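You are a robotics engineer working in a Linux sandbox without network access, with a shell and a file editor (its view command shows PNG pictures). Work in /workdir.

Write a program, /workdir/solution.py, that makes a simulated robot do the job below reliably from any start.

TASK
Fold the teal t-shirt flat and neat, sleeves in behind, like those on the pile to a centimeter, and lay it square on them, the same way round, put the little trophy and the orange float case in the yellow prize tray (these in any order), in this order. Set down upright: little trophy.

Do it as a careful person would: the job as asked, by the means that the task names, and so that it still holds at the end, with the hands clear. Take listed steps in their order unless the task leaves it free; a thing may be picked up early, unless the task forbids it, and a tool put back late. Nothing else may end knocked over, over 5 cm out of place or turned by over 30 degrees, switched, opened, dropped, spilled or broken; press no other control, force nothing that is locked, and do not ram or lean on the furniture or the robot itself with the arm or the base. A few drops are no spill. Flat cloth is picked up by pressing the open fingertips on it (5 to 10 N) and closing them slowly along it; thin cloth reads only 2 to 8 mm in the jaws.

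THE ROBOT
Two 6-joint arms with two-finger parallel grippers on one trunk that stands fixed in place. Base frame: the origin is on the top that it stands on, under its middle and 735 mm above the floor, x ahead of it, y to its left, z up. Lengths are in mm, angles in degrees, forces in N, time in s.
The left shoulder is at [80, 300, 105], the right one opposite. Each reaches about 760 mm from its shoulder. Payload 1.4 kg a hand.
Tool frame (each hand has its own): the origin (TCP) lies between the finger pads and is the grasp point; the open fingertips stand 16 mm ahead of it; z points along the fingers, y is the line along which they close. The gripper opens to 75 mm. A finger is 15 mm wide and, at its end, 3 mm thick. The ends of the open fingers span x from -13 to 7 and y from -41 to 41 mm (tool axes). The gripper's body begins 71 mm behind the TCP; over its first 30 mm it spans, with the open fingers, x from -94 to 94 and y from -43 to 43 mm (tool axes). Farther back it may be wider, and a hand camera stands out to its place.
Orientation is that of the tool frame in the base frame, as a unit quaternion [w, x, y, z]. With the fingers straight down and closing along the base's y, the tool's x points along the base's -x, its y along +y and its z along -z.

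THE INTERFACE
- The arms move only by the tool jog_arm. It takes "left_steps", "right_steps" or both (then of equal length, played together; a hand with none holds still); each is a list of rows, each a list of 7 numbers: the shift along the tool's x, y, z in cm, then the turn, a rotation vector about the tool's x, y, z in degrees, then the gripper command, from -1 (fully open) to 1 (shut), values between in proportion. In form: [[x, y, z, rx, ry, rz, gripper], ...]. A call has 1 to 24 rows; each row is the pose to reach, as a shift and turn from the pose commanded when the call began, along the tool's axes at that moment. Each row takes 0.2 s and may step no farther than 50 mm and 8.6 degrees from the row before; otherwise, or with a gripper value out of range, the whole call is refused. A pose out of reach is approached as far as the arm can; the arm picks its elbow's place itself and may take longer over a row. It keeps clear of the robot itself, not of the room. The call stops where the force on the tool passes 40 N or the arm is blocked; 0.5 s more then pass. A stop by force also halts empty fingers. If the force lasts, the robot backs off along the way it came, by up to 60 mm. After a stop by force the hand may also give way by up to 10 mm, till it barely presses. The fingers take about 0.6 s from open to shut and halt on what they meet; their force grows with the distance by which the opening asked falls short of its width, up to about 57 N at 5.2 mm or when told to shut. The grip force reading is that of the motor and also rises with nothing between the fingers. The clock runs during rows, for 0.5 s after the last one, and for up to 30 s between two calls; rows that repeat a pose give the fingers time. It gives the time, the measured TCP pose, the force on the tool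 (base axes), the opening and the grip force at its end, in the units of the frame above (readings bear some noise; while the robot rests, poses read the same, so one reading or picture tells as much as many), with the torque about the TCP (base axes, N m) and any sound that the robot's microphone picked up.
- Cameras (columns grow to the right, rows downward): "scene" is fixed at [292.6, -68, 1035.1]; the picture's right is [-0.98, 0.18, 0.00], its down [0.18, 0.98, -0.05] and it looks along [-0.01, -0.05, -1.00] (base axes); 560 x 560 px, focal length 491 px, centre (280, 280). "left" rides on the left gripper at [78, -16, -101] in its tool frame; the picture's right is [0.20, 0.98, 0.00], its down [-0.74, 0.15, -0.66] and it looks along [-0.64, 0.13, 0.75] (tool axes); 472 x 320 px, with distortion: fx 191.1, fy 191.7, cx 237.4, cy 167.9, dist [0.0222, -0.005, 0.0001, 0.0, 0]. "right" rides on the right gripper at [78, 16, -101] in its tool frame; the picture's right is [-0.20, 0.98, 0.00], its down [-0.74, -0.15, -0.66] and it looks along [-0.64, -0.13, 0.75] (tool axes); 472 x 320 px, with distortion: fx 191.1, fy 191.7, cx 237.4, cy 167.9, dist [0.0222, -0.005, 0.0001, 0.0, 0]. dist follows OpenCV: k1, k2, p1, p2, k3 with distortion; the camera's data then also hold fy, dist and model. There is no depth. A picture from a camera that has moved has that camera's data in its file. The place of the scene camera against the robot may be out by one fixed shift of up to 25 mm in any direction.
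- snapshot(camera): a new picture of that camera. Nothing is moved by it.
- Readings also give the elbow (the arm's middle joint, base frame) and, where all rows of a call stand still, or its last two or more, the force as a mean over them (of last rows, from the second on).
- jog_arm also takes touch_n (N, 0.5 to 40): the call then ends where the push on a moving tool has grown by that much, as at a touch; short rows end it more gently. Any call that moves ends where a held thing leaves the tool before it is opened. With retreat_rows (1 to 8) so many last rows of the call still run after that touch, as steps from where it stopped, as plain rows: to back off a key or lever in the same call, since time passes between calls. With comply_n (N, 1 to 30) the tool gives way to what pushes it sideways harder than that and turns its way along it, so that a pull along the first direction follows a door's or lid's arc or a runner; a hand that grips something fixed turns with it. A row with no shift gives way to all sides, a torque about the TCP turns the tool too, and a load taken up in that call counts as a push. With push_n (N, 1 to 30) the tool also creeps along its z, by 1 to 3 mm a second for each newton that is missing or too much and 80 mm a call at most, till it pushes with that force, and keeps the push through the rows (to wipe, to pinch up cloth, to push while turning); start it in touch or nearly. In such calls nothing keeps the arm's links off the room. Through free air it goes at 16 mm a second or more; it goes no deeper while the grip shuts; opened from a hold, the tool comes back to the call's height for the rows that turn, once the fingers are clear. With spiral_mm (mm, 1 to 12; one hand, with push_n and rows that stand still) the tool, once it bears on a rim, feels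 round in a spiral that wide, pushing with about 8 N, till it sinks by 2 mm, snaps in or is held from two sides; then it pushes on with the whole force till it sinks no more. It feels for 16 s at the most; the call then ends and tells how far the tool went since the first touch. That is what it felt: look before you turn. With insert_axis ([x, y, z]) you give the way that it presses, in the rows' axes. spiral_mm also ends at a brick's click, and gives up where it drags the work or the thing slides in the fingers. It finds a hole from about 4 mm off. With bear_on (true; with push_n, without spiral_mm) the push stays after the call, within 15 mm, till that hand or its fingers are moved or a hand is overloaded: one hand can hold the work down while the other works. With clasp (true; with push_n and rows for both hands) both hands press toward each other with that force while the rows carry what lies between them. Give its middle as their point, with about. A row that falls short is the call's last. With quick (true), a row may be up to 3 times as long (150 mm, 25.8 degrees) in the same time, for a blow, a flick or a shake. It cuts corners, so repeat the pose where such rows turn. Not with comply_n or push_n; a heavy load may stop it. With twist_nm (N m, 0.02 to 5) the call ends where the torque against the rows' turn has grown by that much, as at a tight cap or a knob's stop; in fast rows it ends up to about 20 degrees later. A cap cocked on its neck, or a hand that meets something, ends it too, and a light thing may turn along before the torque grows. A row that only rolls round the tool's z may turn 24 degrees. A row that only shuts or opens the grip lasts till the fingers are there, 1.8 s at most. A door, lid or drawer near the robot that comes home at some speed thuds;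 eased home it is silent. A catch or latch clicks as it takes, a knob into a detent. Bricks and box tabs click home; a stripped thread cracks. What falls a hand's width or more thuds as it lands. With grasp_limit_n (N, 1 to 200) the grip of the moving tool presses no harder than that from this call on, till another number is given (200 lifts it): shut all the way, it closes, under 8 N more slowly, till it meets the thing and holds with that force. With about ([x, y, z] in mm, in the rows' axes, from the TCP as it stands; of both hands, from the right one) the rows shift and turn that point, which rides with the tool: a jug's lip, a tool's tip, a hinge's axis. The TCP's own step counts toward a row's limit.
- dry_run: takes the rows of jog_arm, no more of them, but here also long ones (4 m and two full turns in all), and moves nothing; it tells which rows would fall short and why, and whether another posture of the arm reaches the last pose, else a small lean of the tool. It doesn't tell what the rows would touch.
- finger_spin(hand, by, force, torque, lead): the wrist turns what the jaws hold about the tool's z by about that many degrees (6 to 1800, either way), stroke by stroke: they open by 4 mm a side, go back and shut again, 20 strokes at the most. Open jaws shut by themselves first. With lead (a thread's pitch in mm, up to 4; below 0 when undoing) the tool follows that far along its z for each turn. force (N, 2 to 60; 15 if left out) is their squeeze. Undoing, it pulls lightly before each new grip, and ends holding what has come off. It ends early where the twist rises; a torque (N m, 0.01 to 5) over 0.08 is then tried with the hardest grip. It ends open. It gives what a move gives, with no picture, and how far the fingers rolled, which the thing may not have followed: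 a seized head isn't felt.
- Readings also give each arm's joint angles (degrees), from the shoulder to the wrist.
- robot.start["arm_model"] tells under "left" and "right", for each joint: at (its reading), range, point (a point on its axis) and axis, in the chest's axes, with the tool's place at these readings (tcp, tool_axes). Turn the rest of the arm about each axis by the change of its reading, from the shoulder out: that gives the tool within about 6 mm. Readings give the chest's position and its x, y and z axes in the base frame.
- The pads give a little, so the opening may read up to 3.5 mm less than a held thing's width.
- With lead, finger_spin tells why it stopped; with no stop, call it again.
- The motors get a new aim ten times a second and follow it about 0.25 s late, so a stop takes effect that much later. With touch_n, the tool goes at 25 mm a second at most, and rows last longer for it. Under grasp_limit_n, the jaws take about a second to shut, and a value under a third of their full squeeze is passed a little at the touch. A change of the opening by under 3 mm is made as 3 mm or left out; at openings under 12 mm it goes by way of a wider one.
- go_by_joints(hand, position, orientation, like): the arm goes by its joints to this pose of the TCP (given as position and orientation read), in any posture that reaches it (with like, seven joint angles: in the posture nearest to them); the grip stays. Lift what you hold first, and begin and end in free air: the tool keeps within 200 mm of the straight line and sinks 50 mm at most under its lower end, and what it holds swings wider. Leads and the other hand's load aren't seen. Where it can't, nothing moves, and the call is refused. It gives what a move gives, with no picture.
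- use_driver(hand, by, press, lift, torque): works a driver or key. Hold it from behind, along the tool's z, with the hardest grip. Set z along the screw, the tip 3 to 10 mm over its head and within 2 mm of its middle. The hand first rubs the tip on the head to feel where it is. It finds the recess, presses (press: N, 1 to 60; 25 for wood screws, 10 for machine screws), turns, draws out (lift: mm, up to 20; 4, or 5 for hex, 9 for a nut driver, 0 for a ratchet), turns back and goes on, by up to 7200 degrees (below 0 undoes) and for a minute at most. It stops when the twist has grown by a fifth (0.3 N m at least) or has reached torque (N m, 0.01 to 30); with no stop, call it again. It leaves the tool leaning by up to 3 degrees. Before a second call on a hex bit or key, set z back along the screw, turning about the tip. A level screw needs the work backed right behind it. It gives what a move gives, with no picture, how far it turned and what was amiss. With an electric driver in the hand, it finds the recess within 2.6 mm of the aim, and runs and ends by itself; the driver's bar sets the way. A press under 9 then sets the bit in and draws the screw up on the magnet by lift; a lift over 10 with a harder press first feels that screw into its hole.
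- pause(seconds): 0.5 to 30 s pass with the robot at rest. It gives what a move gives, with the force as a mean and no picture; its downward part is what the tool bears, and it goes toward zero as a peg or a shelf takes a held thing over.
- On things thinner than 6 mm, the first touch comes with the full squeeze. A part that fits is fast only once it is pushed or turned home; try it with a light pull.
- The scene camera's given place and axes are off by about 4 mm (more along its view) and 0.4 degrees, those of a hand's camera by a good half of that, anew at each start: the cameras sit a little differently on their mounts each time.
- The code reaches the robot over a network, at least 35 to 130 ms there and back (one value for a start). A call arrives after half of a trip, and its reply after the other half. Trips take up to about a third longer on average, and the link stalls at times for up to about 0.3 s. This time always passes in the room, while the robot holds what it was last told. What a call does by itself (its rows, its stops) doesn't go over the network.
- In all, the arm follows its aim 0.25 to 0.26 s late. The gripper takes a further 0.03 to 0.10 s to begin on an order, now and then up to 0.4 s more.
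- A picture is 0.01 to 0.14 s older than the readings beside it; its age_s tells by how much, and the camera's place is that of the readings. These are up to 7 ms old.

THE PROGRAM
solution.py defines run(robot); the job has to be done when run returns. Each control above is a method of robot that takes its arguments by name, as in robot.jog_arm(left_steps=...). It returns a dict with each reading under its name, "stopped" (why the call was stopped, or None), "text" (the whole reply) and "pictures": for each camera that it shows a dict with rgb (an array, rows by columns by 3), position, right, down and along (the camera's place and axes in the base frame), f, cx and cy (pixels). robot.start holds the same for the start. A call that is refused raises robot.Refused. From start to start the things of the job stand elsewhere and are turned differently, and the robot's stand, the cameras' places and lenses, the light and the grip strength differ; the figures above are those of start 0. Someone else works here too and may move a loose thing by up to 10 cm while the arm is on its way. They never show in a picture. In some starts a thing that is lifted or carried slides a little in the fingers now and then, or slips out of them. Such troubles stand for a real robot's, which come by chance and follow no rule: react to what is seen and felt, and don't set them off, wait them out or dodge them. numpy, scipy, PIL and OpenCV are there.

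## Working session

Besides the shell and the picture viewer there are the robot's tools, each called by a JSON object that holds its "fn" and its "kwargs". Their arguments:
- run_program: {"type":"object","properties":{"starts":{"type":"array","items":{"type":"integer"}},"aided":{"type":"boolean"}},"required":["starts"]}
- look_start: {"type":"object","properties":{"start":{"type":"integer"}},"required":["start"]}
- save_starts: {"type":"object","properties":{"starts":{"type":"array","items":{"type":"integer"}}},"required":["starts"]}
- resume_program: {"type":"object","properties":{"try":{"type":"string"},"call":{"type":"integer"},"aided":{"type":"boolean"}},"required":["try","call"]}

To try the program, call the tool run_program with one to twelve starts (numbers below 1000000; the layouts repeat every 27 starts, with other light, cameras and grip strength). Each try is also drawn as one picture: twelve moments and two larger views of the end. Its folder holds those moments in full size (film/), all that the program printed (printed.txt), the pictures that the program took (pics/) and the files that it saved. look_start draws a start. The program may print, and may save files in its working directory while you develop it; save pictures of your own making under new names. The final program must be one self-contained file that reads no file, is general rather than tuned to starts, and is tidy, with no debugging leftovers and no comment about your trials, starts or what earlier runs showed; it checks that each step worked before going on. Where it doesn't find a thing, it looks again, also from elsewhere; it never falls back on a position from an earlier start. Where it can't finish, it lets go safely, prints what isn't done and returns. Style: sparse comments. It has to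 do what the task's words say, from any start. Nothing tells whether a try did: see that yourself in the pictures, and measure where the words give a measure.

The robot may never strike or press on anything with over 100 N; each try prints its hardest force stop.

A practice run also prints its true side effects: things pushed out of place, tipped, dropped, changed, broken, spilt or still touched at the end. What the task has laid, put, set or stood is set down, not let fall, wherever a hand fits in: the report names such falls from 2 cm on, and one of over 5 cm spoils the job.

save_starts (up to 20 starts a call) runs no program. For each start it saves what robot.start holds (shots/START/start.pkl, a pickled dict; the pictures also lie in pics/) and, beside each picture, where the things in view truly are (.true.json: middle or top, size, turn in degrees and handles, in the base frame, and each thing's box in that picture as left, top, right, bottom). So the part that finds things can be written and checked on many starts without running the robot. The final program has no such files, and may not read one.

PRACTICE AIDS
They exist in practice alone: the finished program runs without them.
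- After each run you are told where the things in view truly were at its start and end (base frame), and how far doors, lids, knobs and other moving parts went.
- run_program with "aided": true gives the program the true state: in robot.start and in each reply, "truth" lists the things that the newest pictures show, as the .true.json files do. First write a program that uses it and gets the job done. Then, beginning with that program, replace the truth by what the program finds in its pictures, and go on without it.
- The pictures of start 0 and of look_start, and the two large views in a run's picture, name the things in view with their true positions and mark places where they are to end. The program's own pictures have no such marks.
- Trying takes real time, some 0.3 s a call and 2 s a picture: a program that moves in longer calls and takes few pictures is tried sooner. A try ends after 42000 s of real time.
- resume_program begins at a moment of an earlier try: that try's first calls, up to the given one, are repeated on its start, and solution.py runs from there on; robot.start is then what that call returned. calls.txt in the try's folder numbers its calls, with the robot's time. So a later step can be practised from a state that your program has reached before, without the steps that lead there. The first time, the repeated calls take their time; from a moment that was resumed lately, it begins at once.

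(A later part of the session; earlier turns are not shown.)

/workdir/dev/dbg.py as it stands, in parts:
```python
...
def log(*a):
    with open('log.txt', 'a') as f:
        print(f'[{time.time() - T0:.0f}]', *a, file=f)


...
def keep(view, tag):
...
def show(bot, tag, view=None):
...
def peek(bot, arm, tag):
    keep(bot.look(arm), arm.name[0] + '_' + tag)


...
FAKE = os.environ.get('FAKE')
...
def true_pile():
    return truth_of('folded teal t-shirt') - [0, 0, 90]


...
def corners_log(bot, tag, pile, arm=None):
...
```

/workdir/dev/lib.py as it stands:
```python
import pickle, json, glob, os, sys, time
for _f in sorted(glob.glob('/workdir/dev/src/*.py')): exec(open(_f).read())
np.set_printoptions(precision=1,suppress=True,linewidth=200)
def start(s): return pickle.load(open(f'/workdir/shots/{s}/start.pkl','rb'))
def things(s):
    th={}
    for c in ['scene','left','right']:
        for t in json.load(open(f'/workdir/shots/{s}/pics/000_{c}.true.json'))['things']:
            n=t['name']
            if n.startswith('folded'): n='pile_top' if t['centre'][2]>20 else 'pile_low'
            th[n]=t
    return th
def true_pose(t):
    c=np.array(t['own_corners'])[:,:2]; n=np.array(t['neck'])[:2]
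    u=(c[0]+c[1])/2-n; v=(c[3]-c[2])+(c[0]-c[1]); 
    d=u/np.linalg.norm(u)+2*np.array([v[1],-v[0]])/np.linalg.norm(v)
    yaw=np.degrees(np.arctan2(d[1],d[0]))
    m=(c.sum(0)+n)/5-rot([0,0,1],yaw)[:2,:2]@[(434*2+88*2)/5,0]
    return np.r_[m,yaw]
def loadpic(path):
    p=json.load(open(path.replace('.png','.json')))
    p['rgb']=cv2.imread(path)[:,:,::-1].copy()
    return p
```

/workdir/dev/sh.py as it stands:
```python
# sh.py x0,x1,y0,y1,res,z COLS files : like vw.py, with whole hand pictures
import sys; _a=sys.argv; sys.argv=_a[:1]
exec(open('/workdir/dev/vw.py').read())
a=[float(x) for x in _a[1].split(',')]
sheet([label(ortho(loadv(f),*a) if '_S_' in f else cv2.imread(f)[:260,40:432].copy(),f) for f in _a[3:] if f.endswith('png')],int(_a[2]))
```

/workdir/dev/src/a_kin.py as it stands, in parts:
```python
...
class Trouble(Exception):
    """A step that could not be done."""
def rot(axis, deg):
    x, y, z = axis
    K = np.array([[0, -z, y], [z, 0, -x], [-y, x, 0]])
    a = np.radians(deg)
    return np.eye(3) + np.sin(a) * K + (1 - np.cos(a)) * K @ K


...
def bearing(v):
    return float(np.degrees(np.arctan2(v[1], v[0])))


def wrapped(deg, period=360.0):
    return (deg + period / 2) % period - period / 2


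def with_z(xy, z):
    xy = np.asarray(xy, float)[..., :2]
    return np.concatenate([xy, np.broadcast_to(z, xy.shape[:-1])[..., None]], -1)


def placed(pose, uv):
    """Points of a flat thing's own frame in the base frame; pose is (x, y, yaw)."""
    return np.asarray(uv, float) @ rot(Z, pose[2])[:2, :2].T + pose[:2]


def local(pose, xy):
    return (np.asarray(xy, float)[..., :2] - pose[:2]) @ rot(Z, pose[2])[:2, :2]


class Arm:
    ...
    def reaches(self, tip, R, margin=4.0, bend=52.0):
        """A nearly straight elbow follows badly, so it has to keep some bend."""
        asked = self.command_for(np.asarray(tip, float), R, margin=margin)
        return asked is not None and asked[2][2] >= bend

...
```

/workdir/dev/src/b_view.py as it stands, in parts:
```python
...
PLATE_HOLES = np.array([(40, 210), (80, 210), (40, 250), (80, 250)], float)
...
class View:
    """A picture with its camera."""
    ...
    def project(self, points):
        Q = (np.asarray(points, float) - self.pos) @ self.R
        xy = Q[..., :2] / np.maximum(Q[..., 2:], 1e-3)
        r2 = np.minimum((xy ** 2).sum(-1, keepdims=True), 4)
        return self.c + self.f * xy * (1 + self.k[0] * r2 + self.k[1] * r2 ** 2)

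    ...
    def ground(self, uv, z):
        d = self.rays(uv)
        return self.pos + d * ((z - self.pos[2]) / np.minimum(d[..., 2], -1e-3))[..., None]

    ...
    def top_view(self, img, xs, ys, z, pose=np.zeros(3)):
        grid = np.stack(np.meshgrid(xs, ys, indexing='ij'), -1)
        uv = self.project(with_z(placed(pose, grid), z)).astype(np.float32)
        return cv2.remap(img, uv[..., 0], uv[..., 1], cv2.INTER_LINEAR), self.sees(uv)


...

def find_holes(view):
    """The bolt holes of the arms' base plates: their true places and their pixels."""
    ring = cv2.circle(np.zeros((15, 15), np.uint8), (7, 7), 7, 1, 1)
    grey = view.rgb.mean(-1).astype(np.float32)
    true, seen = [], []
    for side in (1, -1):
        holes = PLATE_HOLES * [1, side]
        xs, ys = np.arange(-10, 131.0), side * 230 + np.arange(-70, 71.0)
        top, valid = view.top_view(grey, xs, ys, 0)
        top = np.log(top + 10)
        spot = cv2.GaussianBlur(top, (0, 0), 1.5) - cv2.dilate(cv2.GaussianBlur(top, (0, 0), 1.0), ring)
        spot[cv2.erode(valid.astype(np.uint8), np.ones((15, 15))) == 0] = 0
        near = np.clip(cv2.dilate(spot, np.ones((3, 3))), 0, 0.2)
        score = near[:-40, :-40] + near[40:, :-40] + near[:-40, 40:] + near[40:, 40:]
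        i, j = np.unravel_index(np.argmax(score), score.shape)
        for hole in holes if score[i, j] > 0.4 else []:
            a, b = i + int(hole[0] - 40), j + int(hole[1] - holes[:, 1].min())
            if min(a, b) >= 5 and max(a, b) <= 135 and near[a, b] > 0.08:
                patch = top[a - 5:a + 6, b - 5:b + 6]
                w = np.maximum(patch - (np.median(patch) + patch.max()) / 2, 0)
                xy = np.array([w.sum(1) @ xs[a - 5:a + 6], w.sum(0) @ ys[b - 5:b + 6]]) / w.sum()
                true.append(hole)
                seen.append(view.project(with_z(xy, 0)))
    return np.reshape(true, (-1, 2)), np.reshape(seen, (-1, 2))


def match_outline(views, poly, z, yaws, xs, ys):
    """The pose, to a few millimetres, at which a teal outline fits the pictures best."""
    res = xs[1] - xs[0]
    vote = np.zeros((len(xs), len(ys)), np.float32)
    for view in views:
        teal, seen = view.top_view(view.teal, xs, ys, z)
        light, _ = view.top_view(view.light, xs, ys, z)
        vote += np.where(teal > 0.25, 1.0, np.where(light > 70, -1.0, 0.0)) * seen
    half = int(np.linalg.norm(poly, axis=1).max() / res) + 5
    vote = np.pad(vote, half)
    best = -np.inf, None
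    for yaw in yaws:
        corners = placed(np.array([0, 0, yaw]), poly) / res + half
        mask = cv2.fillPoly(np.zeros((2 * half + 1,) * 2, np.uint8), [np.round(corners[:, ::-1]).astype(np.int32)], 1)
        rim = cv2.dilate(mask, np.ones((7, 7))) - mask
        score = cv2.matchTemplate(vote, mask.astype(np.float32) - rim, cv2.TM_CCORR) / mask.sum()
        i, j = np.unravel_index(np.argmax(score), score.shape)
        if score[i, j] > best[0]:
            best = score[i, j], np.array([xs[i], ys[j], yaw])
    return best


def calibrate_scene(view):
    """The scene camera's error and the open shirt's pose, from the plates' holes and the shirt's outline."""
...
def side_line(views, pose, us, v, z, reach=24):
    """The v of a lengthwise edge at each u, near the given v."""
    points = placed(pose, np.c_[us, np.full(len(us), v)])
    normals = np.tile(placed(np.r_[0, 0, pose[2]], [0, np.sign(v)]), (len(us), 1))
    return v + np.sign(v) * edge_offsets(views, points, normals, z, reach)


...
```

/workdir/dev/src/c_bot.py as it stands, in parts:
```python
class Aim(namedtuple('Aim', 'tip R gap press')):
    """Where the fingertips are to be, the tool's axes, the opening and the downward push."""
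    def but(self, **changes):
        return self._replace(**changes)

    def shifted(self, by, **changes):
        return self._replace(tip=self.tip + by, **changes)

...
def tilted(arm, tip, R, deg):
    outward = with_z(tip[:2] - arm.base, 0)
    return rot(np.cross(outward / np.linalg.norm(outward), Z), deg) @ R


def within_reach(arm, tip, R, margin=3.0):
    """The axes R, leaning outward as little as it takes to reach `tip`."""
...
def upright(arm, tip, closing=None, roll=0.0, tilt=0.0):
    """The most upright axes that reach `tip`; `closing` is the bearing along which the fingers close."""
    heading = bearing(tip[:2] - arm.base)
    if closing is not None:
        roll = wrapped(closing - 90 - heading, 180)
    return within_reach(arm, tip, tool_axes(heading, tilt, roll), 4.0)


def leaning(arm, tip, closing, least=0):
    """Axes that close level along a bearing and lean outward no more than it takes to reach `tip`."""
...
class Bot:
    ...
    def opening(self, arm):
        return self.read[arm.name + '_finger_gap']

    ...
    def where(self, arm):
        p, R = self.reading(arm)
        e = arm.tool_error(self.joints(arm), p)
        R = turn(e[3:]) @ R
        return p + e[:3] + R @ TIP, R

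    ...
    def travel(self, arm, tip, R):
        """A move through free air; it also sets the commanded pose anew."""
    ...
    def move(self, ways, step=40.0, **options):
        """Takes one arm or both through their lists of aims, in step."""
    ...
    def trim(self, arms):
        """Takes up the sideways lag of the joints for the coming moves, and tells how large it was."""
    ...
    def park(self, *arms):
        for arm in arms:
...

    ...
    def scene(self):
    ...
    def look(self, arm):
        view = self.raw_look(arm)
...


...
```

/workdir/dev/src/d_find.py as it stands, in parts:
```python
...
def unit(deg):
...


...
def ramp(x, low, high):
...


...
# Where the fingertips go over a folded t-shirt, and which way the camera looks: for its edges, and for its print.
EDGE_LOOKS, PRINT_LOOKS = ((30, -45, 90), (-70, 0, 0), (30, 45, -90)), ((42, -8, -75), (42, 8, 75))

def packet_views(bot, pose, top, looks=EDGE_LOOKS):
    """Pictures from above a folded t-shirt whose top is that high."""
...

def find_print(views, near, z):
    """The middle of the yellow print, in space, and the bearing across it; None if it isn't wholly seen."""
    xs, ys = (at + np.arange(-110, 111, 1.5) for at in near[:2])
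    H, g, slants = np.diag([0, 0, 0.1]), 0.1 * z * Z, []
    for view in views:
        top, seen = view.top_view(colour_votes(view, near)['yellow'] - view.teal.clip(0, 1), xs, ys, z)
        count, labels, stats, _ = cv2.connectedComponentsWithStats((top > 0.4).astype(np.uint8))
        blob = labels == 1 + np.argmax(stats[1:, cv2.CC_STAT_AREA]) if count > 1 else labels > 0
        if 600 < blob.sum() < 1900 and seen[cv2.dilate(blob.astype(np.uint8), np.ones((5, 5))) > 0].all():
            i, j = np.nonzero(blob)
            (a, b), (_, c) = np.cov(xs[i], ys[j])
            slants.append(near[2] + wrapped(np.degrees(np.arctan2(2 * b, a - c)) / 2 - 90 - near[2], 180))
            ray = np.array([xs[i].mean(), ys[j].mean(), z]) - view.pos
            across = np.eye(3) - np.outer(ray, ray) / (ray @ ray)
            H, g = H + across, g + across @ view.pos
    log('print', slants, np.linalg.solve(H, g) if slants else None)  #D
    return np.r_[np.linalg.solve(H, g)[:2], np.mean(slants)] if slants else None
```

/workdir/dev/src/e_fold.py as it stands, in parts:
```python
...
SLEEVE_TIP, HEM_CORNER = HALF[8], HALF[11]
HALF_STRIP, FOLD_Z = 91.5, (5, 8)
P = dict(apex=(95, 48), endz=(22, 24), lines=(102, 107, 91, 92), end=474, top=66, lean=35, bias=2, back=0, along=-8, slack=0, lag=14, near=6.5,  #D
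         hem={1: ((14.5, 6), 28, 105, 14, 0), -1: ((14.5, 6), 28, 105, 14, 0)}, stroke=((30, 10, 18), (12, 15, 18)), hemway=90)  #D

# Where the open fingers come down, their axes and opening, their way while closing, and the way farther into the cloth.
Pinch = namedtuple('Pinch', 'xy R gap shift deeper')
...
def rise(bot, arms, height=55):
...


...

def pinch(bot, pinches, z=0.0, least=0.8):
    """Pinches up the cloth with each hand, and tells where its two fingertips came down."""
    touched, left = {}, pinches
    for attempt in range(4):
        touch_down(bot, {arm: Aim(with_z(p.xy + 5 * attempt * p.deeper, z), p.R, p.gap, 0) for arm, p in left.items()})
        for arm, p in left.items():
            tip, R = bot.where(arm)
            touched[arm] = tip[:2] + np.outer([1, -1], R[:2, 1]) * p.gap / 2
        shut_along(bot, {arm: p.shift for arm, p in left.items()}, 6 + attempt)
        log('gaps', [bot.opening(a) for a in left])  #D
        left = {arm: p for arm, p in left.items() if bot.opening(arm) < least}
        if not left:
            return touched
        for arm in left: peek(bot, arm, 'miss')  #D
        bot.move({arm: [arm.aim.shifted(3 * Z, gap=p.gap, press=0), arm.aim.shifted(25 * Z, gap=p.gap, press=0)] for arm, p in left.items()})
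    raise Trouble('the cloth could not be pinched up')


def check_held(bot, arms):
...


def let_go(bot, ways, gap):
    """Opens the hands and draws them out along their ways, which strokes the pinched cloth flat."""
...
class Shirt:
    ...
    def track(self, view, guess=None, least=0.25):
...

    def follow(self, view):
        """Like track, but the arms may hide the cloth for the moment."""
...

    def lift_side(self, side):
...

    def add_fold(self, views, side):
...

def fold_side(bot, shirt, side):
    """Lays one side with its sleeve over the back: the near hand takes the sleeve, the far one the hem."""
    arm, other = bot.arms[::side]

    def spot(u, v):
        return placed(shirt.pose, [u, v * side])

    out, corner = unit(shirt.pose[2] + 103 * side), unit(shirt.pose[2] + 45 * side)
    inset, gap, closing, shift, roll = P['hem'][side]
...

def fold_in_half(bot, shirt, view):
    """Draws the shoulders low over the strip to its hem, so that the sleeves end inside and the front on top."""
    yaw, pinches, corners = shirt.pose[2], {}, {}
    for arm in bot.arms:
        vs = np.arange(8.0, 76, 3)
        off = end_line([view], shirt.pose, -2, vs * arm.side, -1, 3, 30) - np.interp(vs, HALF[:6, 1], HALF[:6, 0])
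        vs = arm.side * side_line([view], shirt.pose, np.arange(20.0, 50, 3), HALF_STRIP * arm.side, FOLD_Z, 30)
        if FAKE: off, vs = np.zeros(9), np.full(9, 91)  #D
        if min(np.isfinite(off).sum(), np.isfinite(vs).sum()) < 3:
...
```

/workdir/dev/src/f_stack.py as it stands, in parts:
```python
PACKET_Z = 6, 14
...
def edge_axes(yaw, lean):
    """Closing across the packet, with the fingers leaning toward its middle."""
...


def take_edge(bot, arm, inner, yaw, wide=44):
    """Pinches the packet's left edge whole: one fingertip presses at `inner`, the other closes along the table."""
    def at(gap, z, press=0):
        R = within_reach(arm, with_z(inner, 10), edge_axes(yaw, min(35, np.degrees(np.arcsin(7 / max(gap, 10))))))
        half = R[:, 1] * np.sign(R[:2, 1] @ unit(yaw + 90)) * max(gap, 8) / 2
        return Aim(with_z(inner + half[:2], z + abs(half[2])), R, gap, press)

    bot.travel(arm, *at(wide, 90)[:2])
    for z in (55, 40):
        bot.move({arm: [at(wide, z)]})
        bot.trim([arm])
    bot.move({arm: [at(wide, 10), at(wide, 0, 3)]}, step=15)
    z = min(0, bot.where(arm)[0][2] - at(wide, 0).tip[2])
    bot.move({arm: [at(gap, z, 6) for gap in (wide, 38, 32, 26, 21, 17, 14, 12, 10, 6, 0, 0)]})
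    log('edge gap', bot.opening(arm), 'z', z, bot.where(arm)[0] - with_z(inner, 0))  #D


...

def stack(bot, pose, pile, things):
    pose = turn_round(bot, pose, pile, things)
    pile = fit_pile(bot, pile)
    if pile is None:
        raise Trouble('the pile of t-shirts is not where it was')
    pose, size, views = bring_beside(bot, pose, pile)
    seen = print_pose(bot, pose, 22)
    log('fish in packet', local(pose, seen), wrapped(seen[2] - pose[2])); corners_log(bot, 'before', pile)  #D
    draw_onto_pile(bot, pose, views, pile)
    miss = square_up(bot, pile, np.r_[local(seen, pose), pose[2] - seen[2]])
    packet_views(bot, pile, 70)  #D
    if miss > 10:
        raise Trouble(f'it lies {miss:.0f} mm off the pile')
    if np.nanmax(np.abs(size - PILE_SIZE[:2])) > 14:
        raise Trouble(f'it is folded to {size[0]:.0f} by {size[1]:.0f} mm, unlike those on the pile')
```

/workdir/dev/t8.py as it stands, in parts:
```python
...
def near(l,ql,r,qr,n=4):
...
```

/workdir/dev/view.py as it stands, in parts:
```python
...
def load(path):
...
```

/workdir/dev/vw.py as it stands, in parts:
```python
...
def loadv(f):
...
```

```bash
cd /workdir; python3 - <<'E'
import re
p='dev/src/b_view.py'; s=open(p).read()
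a=s.index('def find_holes'); b=s.index('def match_outline')
s=s[:a]+'''def find_holes(view):
    """The bolt holes of the arms' base plates: their true places and their pixels."""
    ring = cv2.circle(np.zeros((15, 15), np.uint8), (7, 7), 7, 1, 1)
    xs, ys = np.arange(-10, 131.0), np.arange(-300, 301.0)
    top, free = view.top_view(view.rgb.mean(-1).astype(np.float32), xs, ys, 0)
    log_top = np.log(top + 10)
    spot = cv2.GaussianBlur(log_top, (0, 0), 1.5) - cv2.dilate(cv2.GaussianBlur(log_top, (0, 0), 1.0), ring)
    spot[cv2.erode(top, np.ones((13, 13))) == 0] = 0
    vote = cv2.dilate(np.where(spot > 0.08, np.minimum(spot, 0.2), -0.1 * free), np.ones((5, 5)))
    holes = np.vstack([PLATE_HOLES, PLATE_HOLES * [1, -1]])
    cells = (holes - [xs[0], ys[0]]).astype(int)
    score = sum(vote[i - 36:i + 37, j - 36:j + 37] for i, j in cells) - 0.003 * np.hypot(*np.mgrid[-36:37, -36:37])
    true, seen = [], []
    for hole, (i, j) in zip(holes, cells + np.unravel_index(np.argmax(score), score.shape) - 36):
        if score.max() > 0.25 and vote[i, j] > 0.08:
            i, j = np.add([i - 3, j - 3], np.unravel_index(np.argmax(spot[i - 3:i + 4, j - 3:j + 4]), (7, 7)))
            patch = log_top[i - 5:i + 6, j - 5:j + 6]
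            w = np.maximum(patch - (np.median(patch) + patch.max()) / 2, 0)
            true.append(hole)
            seen.append(view.project(np.array([w.sum(1) @ xs[i - 5:i + 6], w.sum(0) @ ys[j - 5:j + 6], 0]) / w.sum()))
    return np.reshape(true, (-1, 2)), np.reshape(seen, (-1, 2))


'''+s[b:]
open(p,'w').write(s)
E
cat > /tmp/c.py <<'E'
exec(open('/workdir/dev/lib.py').read())
for d in sorted(glob.glob('/workdir/runs/043_start*')+glob.glob('/workdir/runs/025_start*')):
    s=int(d.split('start')[1])
    f=[x for x in sorted(glob.glob(d+'/pics/*scene.png')) if '000_' not in x][0]
    v=View(loadpic(f)); h,px=find_holes(v); off=v.ground(px,0)[:,:2]-h
    e,pose=calibrate_scene(v)
    print(s,len(h),off.mean(0),off.std(0),'shirt err',pose-true_pose(things(s)['teal t-shirt']))
print()
for s in range(40):
    v=View(start(s)['pictures']['scene']); h,px=find_holes(v); off=v.ground(px,0)[:,:2]-h
    print(s,len(h),off.mean(0).round() if len(h) else '',off.std(0).max().round(1) if len(h) else '',end=' | ')
E
python3 /tmp/c.py
```

```text
Traceback (most recent call last):
  File "/tmp/c.py", line 4, in <module>
    f=[x for x in sorted(glob.glob(d+'/pics/*scene.png')) if '000_' not in x][0]
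      ~~~~~~~~~~~~~~~~~~~~~~~~~~~~~~~~~~~~~~~~~~~~~~~~~~~~~~~~~~~~~~~~~~~~~~~^^^
IndexError: list index out of range
```

```bash
cd /workdir; sed -i "s#+glob.glob('/workdir/runs/025_start\*')##" /tmp/c.py; python3 /tmp/c.py; du -sh runs; df -h /workdir | tail -1
```

```text
1 8 [-3.7 -5.4] [2.  2.6] shirt err [ 0.7  0.1 -0. ]
10 8 [-2.4 11.5] [0.4 2. ] shirt err [ 0.5 -0.4 -0.2]
11 4 [11.3  3.1] [0.1 0.1] shirt err [ 0.8  1.  -0. ]
13 4 [4.8 5.9] [0.3 0.2] shirt err [ 1.2  0.2 -0. ]
17 6 [-8.9 -7.6] [0.5 0.9] shirt err [ 0.8 -0.4  0. ]
18 8 [-16.3   7.8] [0.3 1.3] shirt err [ 0.4 -0.   0. ]
19 4 [5.2 3.6] [0.4 0.4] shirt err [ 0.7 -1.1 -0. ]
23 4 [ 4.3 -4.9] [0.2 0.1] shirt err [ 0.4 -0.4  0.1]
3 8 [-5.9 -0.5] [0.8 2.5] shirt err [ 0.7 -0.1 -0. ]
4 5 [ 7.2 -1.6] [1.7 1.5] shirt err [ 0.3  0.7 -0.1]
5 8 [ -0.5 -18.1] [0.2 2.3] shirt err [-0.   0.1  0. ]
8 8 [-8.5 18.7] [0.8 3.4] shirt err [0.3 0.8 0. ]

0 8 [-18.   1.] 2.2 | 1 8 [-4. -5.] 2.6 | 2 6 [-13. -18.] 3.7 | 3 8 [-6. -0.] 2.5 | 4 4 [ 8. -1.] 1.2 | 5 8 [ -1. -18.] 2.3 | 6 8 [-3. -8.] 1.2 | 7 8 [-7. -3.] 2.5 | 8 8 [-8. 19.] 3.4 | 9 8 [-0.  2.] 3.4 | 10 8 [-2. 11.] 2.0 | 11 4 [11.  3.] 0.1 | 12 5 [-10. -11.] 1.0 | 13 4 [5. 6.] 0.4 | 14 8 [ 9. -3.] 1.7 | 15 8 [ 4. -6.] 1.5 | 16 4 [ 5. 11.] 0.2 | 17 6 [-9. -8.] 0.9 | 18 8 [-16.   8.] 1.2 | 19 4 [5. 4.] 0.4 | 20 8 [0. 4.] 2.4 | 21 8 [ 6. -4.] 2.0 | 22 4 [-9. -3.] 0.4 | 23 4 [ 4. -5.] 0.2 | 24 8 [-6.  0.] 2.4 | 25 7 [-15.   6.] 3.7 | 26 7 [ 1. -1.] 1.3 | 27 8 [-4. -2.] 2.8 | 28 4 [5. 4.] 0.2 | 29 8 [ -3. -15.] 3.1 | 30 4 [-10.  -2.] 0.3 | 31 8 [6. 2.] 2.6 | 32 4 [-1.  2.] 0.3 | 33 4 [-12.  -2.] 0.4 | 34 5 [5. 2.] 1.0 | 35 8 [ 7. 10.] 2.0 | 36 4 [-12.  -1.] 0.2 | 37 4 [7. 3.] 0.4 | 38 4 [ 2. -1.] 0.2 | 39 8 [-10.  15.] 3.0 | 1.6G	runs
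/dev/vda        252G  3.2G   78G   4% /
```

```bash
cd /workdir; python3 - <<'E'
p='dev/src/d_find.py'; s=open(p).read()
a=s.index('def find_print')
s=s[:a]+'''def find_print(views, near, z):
    """The middle of the yellow print, in space, and the bearing across it; None if it isn't wholly seen."""
    xs, ys = (at + np.arange(-110, 111, 1.5) for at in near[:2])
    H, g, slants = np.diag([0, 0, 0.1]), 0.1 * z * Z, []
    for view in views:
        warm, seen = view.top_view((view.rgb[..., 0] - view.rgb[..., 2].astype(np.float32)) / (view.light + 10), xs, ys, z)
        teal, _ = view.top_view(view.teal, xs, ys, z)
        count, labels, stats, _ = cv2.connectedComponentsWithStats((warm > 0.15).astype(np.uint8))
        blobs = [labels == k for k in range(1, count) if 600 < stats[k, cv2.CC_STAT_AREA] < 1900]
        for blob in sorted(blobs, key=lambda blob: -warm[blob].sum()):
            inner, outer = (cv2.dilate(blob.astype(np.uint8), np.ones((k, k))) > 0 for k in (5, 9))
            if seen[inner].all() and warm[blob].mean() > 0.3 and np.mean(teal[outer & ~inner] > 0.15) > 0.7:
                i, j = np.nonzero(blob)
                (a, b), (_, c) = np.cov(xs[i], ys[j])
                slants.append(near[2] + wrapped(np.degrees(np.arctan2(2 * b, a - c)) / 2 - 90 - near[2], 180))
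                ray = np.array([xs[i].mean(), ys[j].mean(), z]) - view.pos
                across = np.eye(3) - np.outer(ray, ray) / (ray @ ray)
                H, g = H + across, g + across @ view.pos
                log('blob', blob.sum(), round(warm[blob].mean(), 2), round(np.mean(teal[outer & ~inner] > 0.15), 2))  #D
                break
    log('print', np.array(slants), np.linalg.solve(H, g) if slants else None)  #D
    return np.r_[np.linalg.solve(H, g)[:2], np.mean(slants)] if slants else None
'''
open(p,'w').write(s)
E
cat > /tmp/c.py <<'E'
import sys,glob,re; sys.argv=sys.argv[:1]
exec(open('/workdir/dev/vw.py').read())
def log(*a): print('   ',*a)
def lv(f):
    v=loadv(f); v.free=pickle.load(open(f[:-4]+'.pkl','rb'))['free'].astype(np.float32); return v
for s in (1,4,10,13,18,19):
    d=f'/workdir/runs/043_start{s}/'; pics=[]; n=0
    for l in open(d+'log.txt'):
        m=re.match(r'\[\d+\] pic (v/\S+)',l)
        if m: pics.append(d+m.group(1)+'.png')
        m=re.match(r'\[\d+\] packet \[(.*?)\]',l)
        if m: pose=np.array(m.group(1).split(),float)
        m=re.match(r'\[\d+\] pile \[(.*?)\]',l)
        if m: pile=np.array(m.group(1).split(),float)
        if re.match(r'\[\d+\] print',l) and n<2:
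            at,z=(pose,22) if n==0 or s==13 else (pile,62); n+=1
            print(s,l.strip()[:110]); find_print([lv(f) for f in pics[-2:]],np.r_[placed(at,[42,0]),at[2]],z)
E
python3 /tmp/c.py
```

```text
1 [3385] print [np.float64(-2.6080034411115616)] [447.6  13.1  22. ]
    blob 842 0.47 1.0
    print [-2.4] [447.6  14.5  22. ]
1 [3899] print [np.float64(2.5599163018363758), np.float64(2.739826736839712)] [476.2 280.6  65.7]
    blob 929 0.51 1.0
    blob 963 0.5 1.0
    print [2.7 2.2] [476.  281.2  66.8]
4 [3678] print [np.float64(3.7116160633516726)] [530.8 121.   22. ]
    blob 849 0.51 1.0
    print [4.] [530.7 122.7  22. ]
4 [4166] print [np.float64(9.77964181411875), np.float64(9.18991365755409)] [520.1 393.2  68. ]
    blob 929 0.53 1.0
    blob 1019 0.54 1.0
    print [9.9 8.9] [519.8 394.   68.6]
10 [3282] print [np.float64(10.184090288331687), np.float64(10.484553459958773)] [403.6 129.   16.3]
    blob 887 0.49 1.0
    blob 905 0.49 1.0
    print [10.3 10.8] [403.3 130.1  17.6]
10 [3889] print [np.float64(12.308757939634457), np.float64(12.790643252425465)] [382.2 398.   65.1]
    blob 898 0.51 1.0
    blob 1029 0.52 1.0
    print [12.4 12.1] [381.8 398.9  66.4]
13 [3546] print [] None
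    blob 860 0.41 1.0
    print [-5.] [388.2  25.2  22. ]
13 [3580] print [] None
    blob 863 0.4 1.0
    print [-4.8] [388.4  25.4  22. ]
18 [3380] print [np.float64(12.470055368638548), np.float64(12.648707279420186)] [395.2  70.9  16.9]
    blob 885 0.49 1.0
    blob 922 0.48 1.0
    print [13.2 12.8] [394.8  72.   18.3]
18 [3990] print [np.float64(14.860080153057584), np.float64(15.406124242643717)] [350.8 325.5  64.9]
    blob 850 0.5 1.0
    blob 941 0.51 1.0
    print [15.  15.1] [350.6 326.7  66.3]
19 [3629] print [np.float64(3.5470173233625717), np.float64(4.192769192234086)] [426.4 151.1  19.1]
    blob 883 0.51 1.0
    blob 858 0.49 1.0
    print [3.5 3.9] [426.2 152.2  21. ]
19 [4215] print [np.float64(7.2142458168543175), np.float64(6.530639777479509)] [456.4 417.6  67.2]
    blob 1016 0.51 1.0
    blob 1008 0.52 1.0
    print [7.5 6.7] [456.2 418.2  68.2]
```

```bash
cd /workdir; python3 dev/sh.py 0,1,0,1,1,1 4 runs/043_start1/v/3[12]_l_packet.png runs/043_start4/v/3[56]_l_packet.png runs/043_start13/v/3[56]_l_packet.png runs/043_start1/v/4[01]_l_packet.png
```

```text
(no output)
```

View /workdir/dev/o.png

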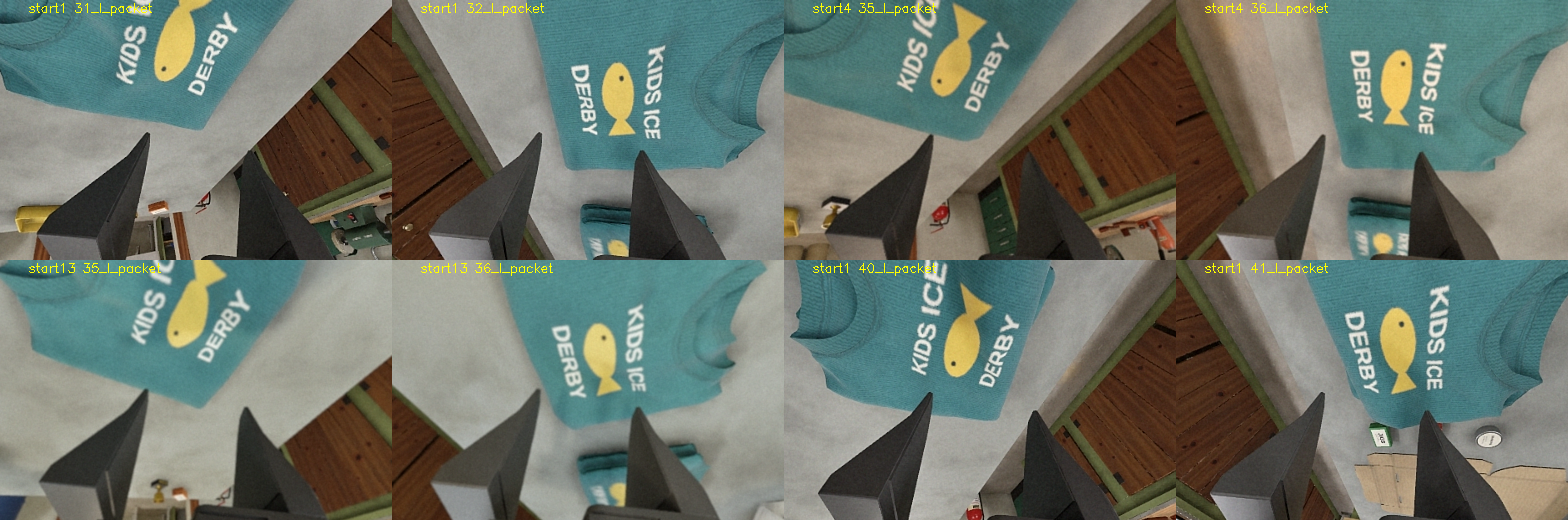

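```bash
cd /workdir; python3 - <<'E'
p='dev/src/d_find.py'; s=open(p).read()
s=s.replace("((42, -8, -75), (42, 8, 75))","((38, 10, -75), (38, 2, 75))")
open(p,'w').write(s)

p='dev/src/e_fold.py'; s=open(p).read()
a=s.index("HALF_STRIP, FOLD_Z"); b=s.index("# Where the open fingers")
s=s[:a]+'''HALF_STRIP, FOLD_Z = 91.5, (5, 8)
P = dict(apex=(95, 48), endz=(22, 24), lines=((100, 88), (103, 84)), short=12, end=474, top=66, lean=35, bias=0, along=-8, near=6, lag=11,  #D
         cuff=(36, 17, 22), upright=False, bite=36, wide=48, path='steep', aim=(-8, 0, -2), corner=(58, 68, 30, 4))  #D

'''+s[b:]
a=s.index("def fold_side"); b=s.index("def fold_in_half")
s=s[:a]+'''def excess_width(view, shirt, side, expected):
    """How much too far out the new fold lies, near the sleeve and near the hem."""
    us = np.arange(60, 390, 6)
    wanted = HALF_STRIP if shirt.half[-side] is None else np.clip(2 * HALF_STRIP - shirt.half[-side][us], HALF_STRIP - 7, HALF_STRIP + 7)
    over = side * side_line([view], shirt.pose, us, side * (HALF_STRIP + 8), FOLD_Z, 30) - wanted - expected
    seen = np.abs(np.nan_to_num(over, nan=99)) < 20
    share = ramp(us[seen], 110, 330)
    A = np.vstack([np.c_[1 - share, share] / 6, [[0.2, 0], [0, 0.2], [0.2, -0.2]]])
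    log('over', over[::5] + expected)  #D
    return expected + np.linalg.lstsq(A, np.r_[over[seen] / 6, 0, 0, 0], rcond=None)[0]


def fold_side(bot, shirt, side):
    """Lays one side with its sleeve over the back: the near hand takes the sleeve, the far one the hem."""
    arm, other = hands = bot.arms[::side]
    second = shirt.half[-side] is not None

    def spot(u, v):
        return placed(shirt.pose, [u, v * side])

    def way(deg):
        return unit(shirt.pose[2] + deg * side)

    sleeve, hem = spot(*SLEEVE_TIP) - 9 * way(103), spot(*(HEM_CORNER - [14.5, 6]))
    touched = pinch(bot, {arm: Pinch(sleeve, upright(arm, with_z(sleeve, 20), closing=bearing(way(103))), 28, -14 * way(103), -way(103)),
                          other: Pinch(hem, leaning(other, with_z(hem, 10), bearing(way(105)), 38), 28, -14 * way(105), -way(45))})
    grips = np.array([min(side * local(shirt.pose, touched[hand])[:, 1]) for hand in hands])
    starts = [hand.aim.but(press=0) for hand in hands]
    begins = [local(shirt.pose, start.tip) * [1, side] for start in starts]
    ends = 2 * np.array(P['lines'][second]) - grips + P['short']
    if second:
        ends += 2 * np.clip([HALF_STRIP - shirt.half[-side][a:b].mean() for a, b in ((40, 180), (260, 400))], -7, 7)
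    log('grips', grips, 'ends', ends)  #D
    shirt.lift_side(side)

    def at(k, t):
        """The hands rise and sink about as far as they advance, so that the cloth isn't pulled along the table."""
        (u, v), start = begins[k], starts[k]
        share = max(0, t - 0.18) / 0.82 if k else t
        gone, left = (v - ends[k]) * share, (v - ends[k]) * (1 - share)
        tip = with_z(spot(u, v - gone), min(start.tip[2] + 3 + 8 * min(1, 6 * t) + gone, P['apex'][k], P['endz'][k] + 0.9 * (left + P['short'])))
        return Aim(tip, start.R if k else tilted(arm, tip, rot(Z, -26 * side * t) @ start.R, 30 * min(1, t / 0.75)), 0, 0)

    for part in (range(6), range(6, 11), range(11, 15), range(15, 17)):
        bot.move({hand: [at(k, t / 16) for t in part] for k, hand in enumerate(hands)}, step=45)
        check_held(bot, hands)
        view = bot.scene()
        shirt.follow(view)
    for expected in (P['short'] / 2, 0):
        pulls = np.clip(1.8 * excess_width(view, shirt, side, expected), 0, 26 if expected else 12)
        log('pulls', pulls)  #D
        if pulls.max() < 3 and not expected:
            break
        bot.move({hand: [hand.aim.but(tip=with_z(hand.aim.tip[:2] - pull * way(90), z))] for hand, pull, z in zip(hands, pulls, P['endz'])})
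        check_held(bot, hands)
        view = bot.scene()
        shirt.follow(view)
    keep(view, 'S_held'); peek(bot, other, 'held'); log('held', np.array([local(shirt.pose, bot.where(h)[0])[1] * side for h in hands]))  #D

    def release(hand, z, length):
        low = hand.aim.but(tip=with_z(hand.aim.tip, z))
        return [low] + [low.shifted(with_z(-share * length * way(90), up), gap=18) for share, up in ((0, 0), (0, 0), (0.5, 0), (1, 2), (1, 20), (1, 60))]

    if P['upright']:
        bot.move({other: release(other, 15, 12)})
        views = [bot.look(other)]
        bot.park(other)
        tip = with_z(arm.aim.tip, P['cuff'][1 + second])
        R = next((R for R in (tilted(arm, tip, arm.aim.R, -deg) for deg in range(48, 0, -4)) if arm.reaches(tip, R)), arm.aim.R)
        log('upright', np.degrees(np.arccos(-R[2, 2])))  #D
        bot.move({arm: [Aim(tip, R, 0, 0)]})
        bot.move({arm: release(arm, P['cuff'][1 + second], P['cuff'][0])})
        keep(bot.look(arm), arm.name[0] + '_cuff')  #D
        bot.park(arm)
    else:
        bot.move({arm: release(arm, P['cuff'][1 + second], P['cuff'][0]), other: release(other, 15, 12)})
        views = [bot.look(other)]
        keep(bot.look(arm), arm.name[0] + '_cuff')  #D
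        bot.park(*hands)
    view = bot.scene()
    show(bot, 'flap', view); keep(views[0], other.name[0] + '_flap')  #D
    shirt.track(view)
    shirt.add_fold([view, views[0]], side)
    return view


'''+s[b:]
s=s.replace("def pinch(bot, pinches, z=0.0, least=0.8):","def pinch(bot, pinches, z=0.0, least=0.9):")
open(p,'w').write(s)

p='dev/src/f_stack.py'; s=open(p).read()
a=s.index("def take_edge"); b=s.index("def stack(")
s=s[:a]+'''def take_edge(bot, arm, inner, yaw, wide):
    """Pinches the packet's left edge whole: one fingertip presses at `inner`, the other closes along the table."""
    def at(gap, z, press=0):
        R = within_reach(arm, with_z(inner, 10), edge_axes(yaw, min(35, np.degrees(np.arcsin(7 / max(gap, 10))))))
        half = R[:, 1] * np.sign(R[:2, 1] @ unit(yaw + 90)) * max(gap, 8) / 2
        return Aim(with_z(inner + half[:2], z + abs(half[2])), R, gap, press)

    bot.travel(arm, *at(wide, 90)[:2])
    for z in (55, 40):
        bot.move({arm: [at(wide, z)]})
        bot.trim([arm])
    bot.move({arm: [at(wide, 10), at(wide, 0, 3)]}, step=15)
    z = min(0, bot.where(arm)[0][2] - at(wide, 0).tip[2])
    bot.move({arm: [at(gap, z, 6) for gap in (*range(wide, 26, -6), 21, 17, 14, 12, 10, 6, 0, 0)]})
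    log('edge gap', bot.opening(arm), 'z', z, bot.where(arm)[0] - with_z(inner, 0))  #D


def draw_onto_pile(bot, pose, views, pile):
    """Takes the packet by its left edge, lifts that edge over the pile and draws the rest after it."""
    arm, along = bot.left, P['along']
    edge = side_line(views, pose, np.arange(-28.0, 13, 4), 94, PACKET_Z)
    if FAKE: edge = np.full(9, 94)  #D
    if np.isfinite(edge).sum() < 3:
        raise Trouble('the left edge of the folded t-shirt was not seen')
    for deeper in (0, 3, 6):
        take_edge(bot, arm, placed(pose, [along, np.nanmedian(edge) - P['bite'] - deeper]), pose[2], P['wide'] + deeper)
        if bot.opening(arm) > 2.5:
            break
        bot.move({arm: [arm.aim.shifted(z * Z, gap=44, press=0) for z in (3, 4, 70)]})
    else:
        raise Trouble('the folded t-shirt could not be gripped')
    peek(bot, arm, 'edge'); corners_log(bot, 'edge', pile)  #D
    first, last = (local(frame, bot.where(arm)[0])[1] for frame in (pile, pose))
    last += P['aim'][1]
    parts = dict(steep=(((first, 30), (first + 10, 100), (first + 50, 150), (-50, 155)), ((last - 60, 150),), ((last - 26, 112), (last - 10, 75), (last, 56))),
                 gradual=(((first, 30), (first + 10, 100), (first + 50, 150), (-60, 152)), ((-25, 125), (5, 95), (last - 35, 72)), ((last - 12, 60), (last, 56))),
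                 late=(((first, 30), (first + 10, 100), (first + 50, 150), (-50, 155)), ((-10, 145), (last - 45, 100), (last - 30, 70)), ((last - 12, 60), (last, 56))))[P['path']]
    for part in parts:
        bot.move({arm: [Aim(with_z(placed(pile, [along + P['aim'][0], v]), z), edge_axes(pile[2], 30), 0, 0) for v, z in part]}, step=25)
        check_held(bot, [arm])
        bot.trim([arm])
        peek(bot, arm, 'over')  #D
    log('CORN hand', local(pile, bot.where(arm)[0]), last)  #D
    let_go(bot, {arm: 25 * unit(pile[2] + 90)}, 24)
    corners_log(bot, 'laid', pile)  #D


def stroke(bot, xy, way, yaw):
    """Presses lightly on the t-shirt that lies on the pile, and draws its cloth along by about `way`."""
    arm = bot.left
    a = with_z(xy, 48)
    b = a + with_z(way * (1 + P['lag'] / np.linalg.norm(way)), 0)
    R = leaning(arm, max((a, b), key=arm.distance) + 12 * Z, yaw + 90)
    bot.travel(arm, a + 80 * Z, R)
    bot.move({arm: [Aim(a + 45 * Z, R, 24, 0)]})
    bot.trim([arm])
    bot.move({arm: [Aim(a + 10 * Z, R, 24, 0), Aim(a, R, 24, 2)]}, step=15)
    level = bot.where(arm)[0][2]
    bot.move({arm: [Aim(with_z(p, level), R, 24, 3) for p in (a, b)]}, step=10)
    log('CORN stroke', local(true_pile(), xy), placed(np.r_[0, 0, -yaw], way), 'hand', placed(np.r_[0, 0, -yaw], (bot.where(arm)[0] - a)[:2]), round(level))  #D
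    rise(bot, [arm], 60)


def print_pose(bot, pose, z):
    """The pose of the print on a folded t-shirt whose top is that high; None if it isn't seen."""
    for higher, looks in ((8, PRINT_LOOKS), (30, EDGE_LOOKS + PRINT_LOOKS)):
        seen = find_print(packet_views(bot, pose, z + higher, looks), np.r_[placed(pose, [38, 0]), pose[2]], z)
        if FAKE: return np.r_[placed(pose, [42, 0]) + (z > 30) * 7, pose[2]]  #D
        if seen is not None:
            return seen
    return None


def square_up(bot, pile, middle):
    """Strokes the t-shirt on the pile flat and into its place; `middle` is its pose in the frame of its print."""
    spots = np.array([(u, v) for u in (-62, 66) for v in (-56, 56)], float)
    for attempt in range(8):
        seen = print_pose(bot, pile, 64)
        if seen is None:
            raise Trouble('its print was not seen on the pile')
        pose = np.r_[placed(seen, middle[:2]), seen[2] + middle[2]]
        ways = placed(pile, spots) - placed(pose, spots)
        miss = np.linalg.norm(ways, axis=1)
        log('on pile', local(pile, pose), round(wrapped(pose[2] - pile[2]), 1), miss); corners_log(bot, 'onpile', pile)  #D
        if attempt == 0:
            # The corner at the fold hangs in while it is carried.
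            stroke(bot, placed(pose, P['corner'][:2]), placed(np.r_[0, 0, pile[2]], P['corner'][2:]), pile[2])
        elif attempt == 7 or miss.max() < P['near']:
            return miss.max()
        else:
            outward = (ways * (placed(pose, spots) - pose[:2])).sum(1) / np.linalg.norm(spots, axis=1)
            k = np.argmax(0.6 * outward + miss)
            stroke(bot, placed(pose, spots[k]), 0.85 * ways[k], pile[2])


'''+s[b:]
s=s.replace('''    seen = print_pose(bot, pose, 22)
''','''    seen = print_pose(bot, pose, 20)
    if seen is None:
        raise Trouble('the front of the folded t-shirt does not show on top')
''')
open(p,'w').write(s)
E
sed -n 1,60p dev/t8.py | head -30
```

```text
exec(open('/workdir/dev/lib.py').read())
def segs(arm,q):
    p,R,pts,ax=arm.forward(q)
    P=[pts[1],pts[2],pts[3],pts[4],pts[5],p+R@[-44,0,-85],p+R@[0,0,-85],p+R@[0,0,16]]
    S=dict(zip(['upper','fore','l4','l5','l6','body','fing'],zip(P,P[1:]))); S['cam']=(p+R@[0,0,-101],p+R@[78,-16*arm.side,-101])
    return S
def dist(a,b):
    t=np.linspace(0,1,25)[:,None]; A=a[0]+t*(a[1]-a[0]); B=b[0]+t*(b[1]-b[0])
    return np.linalg.norm(A[:,None]-B,axis=2).min()
def near(l,ql,r,qr,n=4):
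    A,B=segs(l,ql),segs(r,qr)
    return sorted((round(dist(A[a],B[b])),a,b) for a in A for b in B)[:n]
if __name__=='__main__':
  for s in (5,21,1):
    L=[json.loads(l) for l in open(f'/workdir/runs/008_start{s}/joints.txt')]
    l,r=Arm(start(s),'left'),Arm(start(s),'right')
    q={x[0]:np.array(x[2]) for x in L}
    print(s,q,near(l,q['left'],r,q['right'],6))
  s=5; l,r=Arm(start(s),'left'),Arm(start(s),'right')
  for xs in (190,):
   for tilt in (0,15,25,35,45):
    for roll in (0,45,70):
      out=[]
      for t in (0.6,0.8,1):
        c=0.7*np.cos(np.pi*t)+0.3*(1-2*t)
        S=np.array([xs,-45+99+140*c,10+110*np.sin(np.pi*t)]); H=np.array([514,-45+99+55*c,10+45*np.sin(np.pi*t)])
        a=l.command_for(S,tool_axes(bearing(S[:2]-l.base),tilt*t,roll)); b=r.command_for(H,tool_axes(bearing(H[:2]-r.base),36))
        out.append(near(l,a[2],r,b[2],1) if a and b else None)
      print(xs,tilt,roll,out)
```

```bash
cd /workdir; ls dev dev/src; wc -l dev/src/*; cat dev/build.py
```

```text
dev:
base.py
build.py
cal0.py
co.py
d_find_old.txt
dbg.py
e1.py
e10.py
e11.py
e12.py
e13.py
e14.py
e15.py
e16.py
e17.py
e18.py
e19.py
e2.py
e20.py
e21.py
e22.py
e23.py
e3.py
e4.py
e5.py
e6.py
e7.py
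e8.py
e9.py
f.sh
fake.py
held.py
kin.py
lib.py
m0.png
m1.png
m2.png
mont.py
mot.py
o.png
o2.png
pk.py
pl.py
pnp.pkl
pv.py
sh.py
src
t1.py
t10.py
t2.py
t3.py
t4.py
t5.py
t6.py
t7.py
t8.py
t9.py
tmpl.py
tr.py
variants.txt
view.py
vis.py
vw.py
x.sh
y.sh
zz.py

dev/src:
a_kin.py
b_view.py
c_bot.py
d_find.py
e_fold.py
f_stack.py
g_main.py
  172 dev/src/a_kin.py
  245 dev/src/b_view.py
  220 dev/src/c_bot.py
  285 dev/src/d_find.py
  282 dev/src/e_fold.py
  195 dev/src/f_stack.py
  232 dev/src/g_main.py
 1631 total
import os, sys, pickle, glob, re
# build.py final | build.py [experiment.py] start:variant ...
src=''.join(open(f).read() for f in sorted(glob.glob('/workdir/dev/src/*.py')))
args=sys.argv[1:]
if args==['final']:
    src=''.join(l for l in src.splitlines(True) if not l.rstrip().endswith('#D'))
    src=re.sub(r'\n{4,}','\n\n\n',src)
else:
    exp=open(args.pop(0)).read() if args and args[0].endswith('.py') else ''
    table={}
    for a in args:
        s,v=a.split(':',1)
        st=pickle.load(open(f'/workdir/shots/{s}/start.pkl','rb'))
        k=round(float(st['pictures']['scene']['f']),1); assert k not in table
        table[k]=v
    src+=open('/workdir/dev/dbg.py').read()+f'\nVAR={table}\nBUILT={max(int(d[:3]) for d in os.listdir("/workdir/runs"))}\n'+exp
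compile(src,'solution.py','exec')
open('/workdir/solution.py','w').write(src)
```

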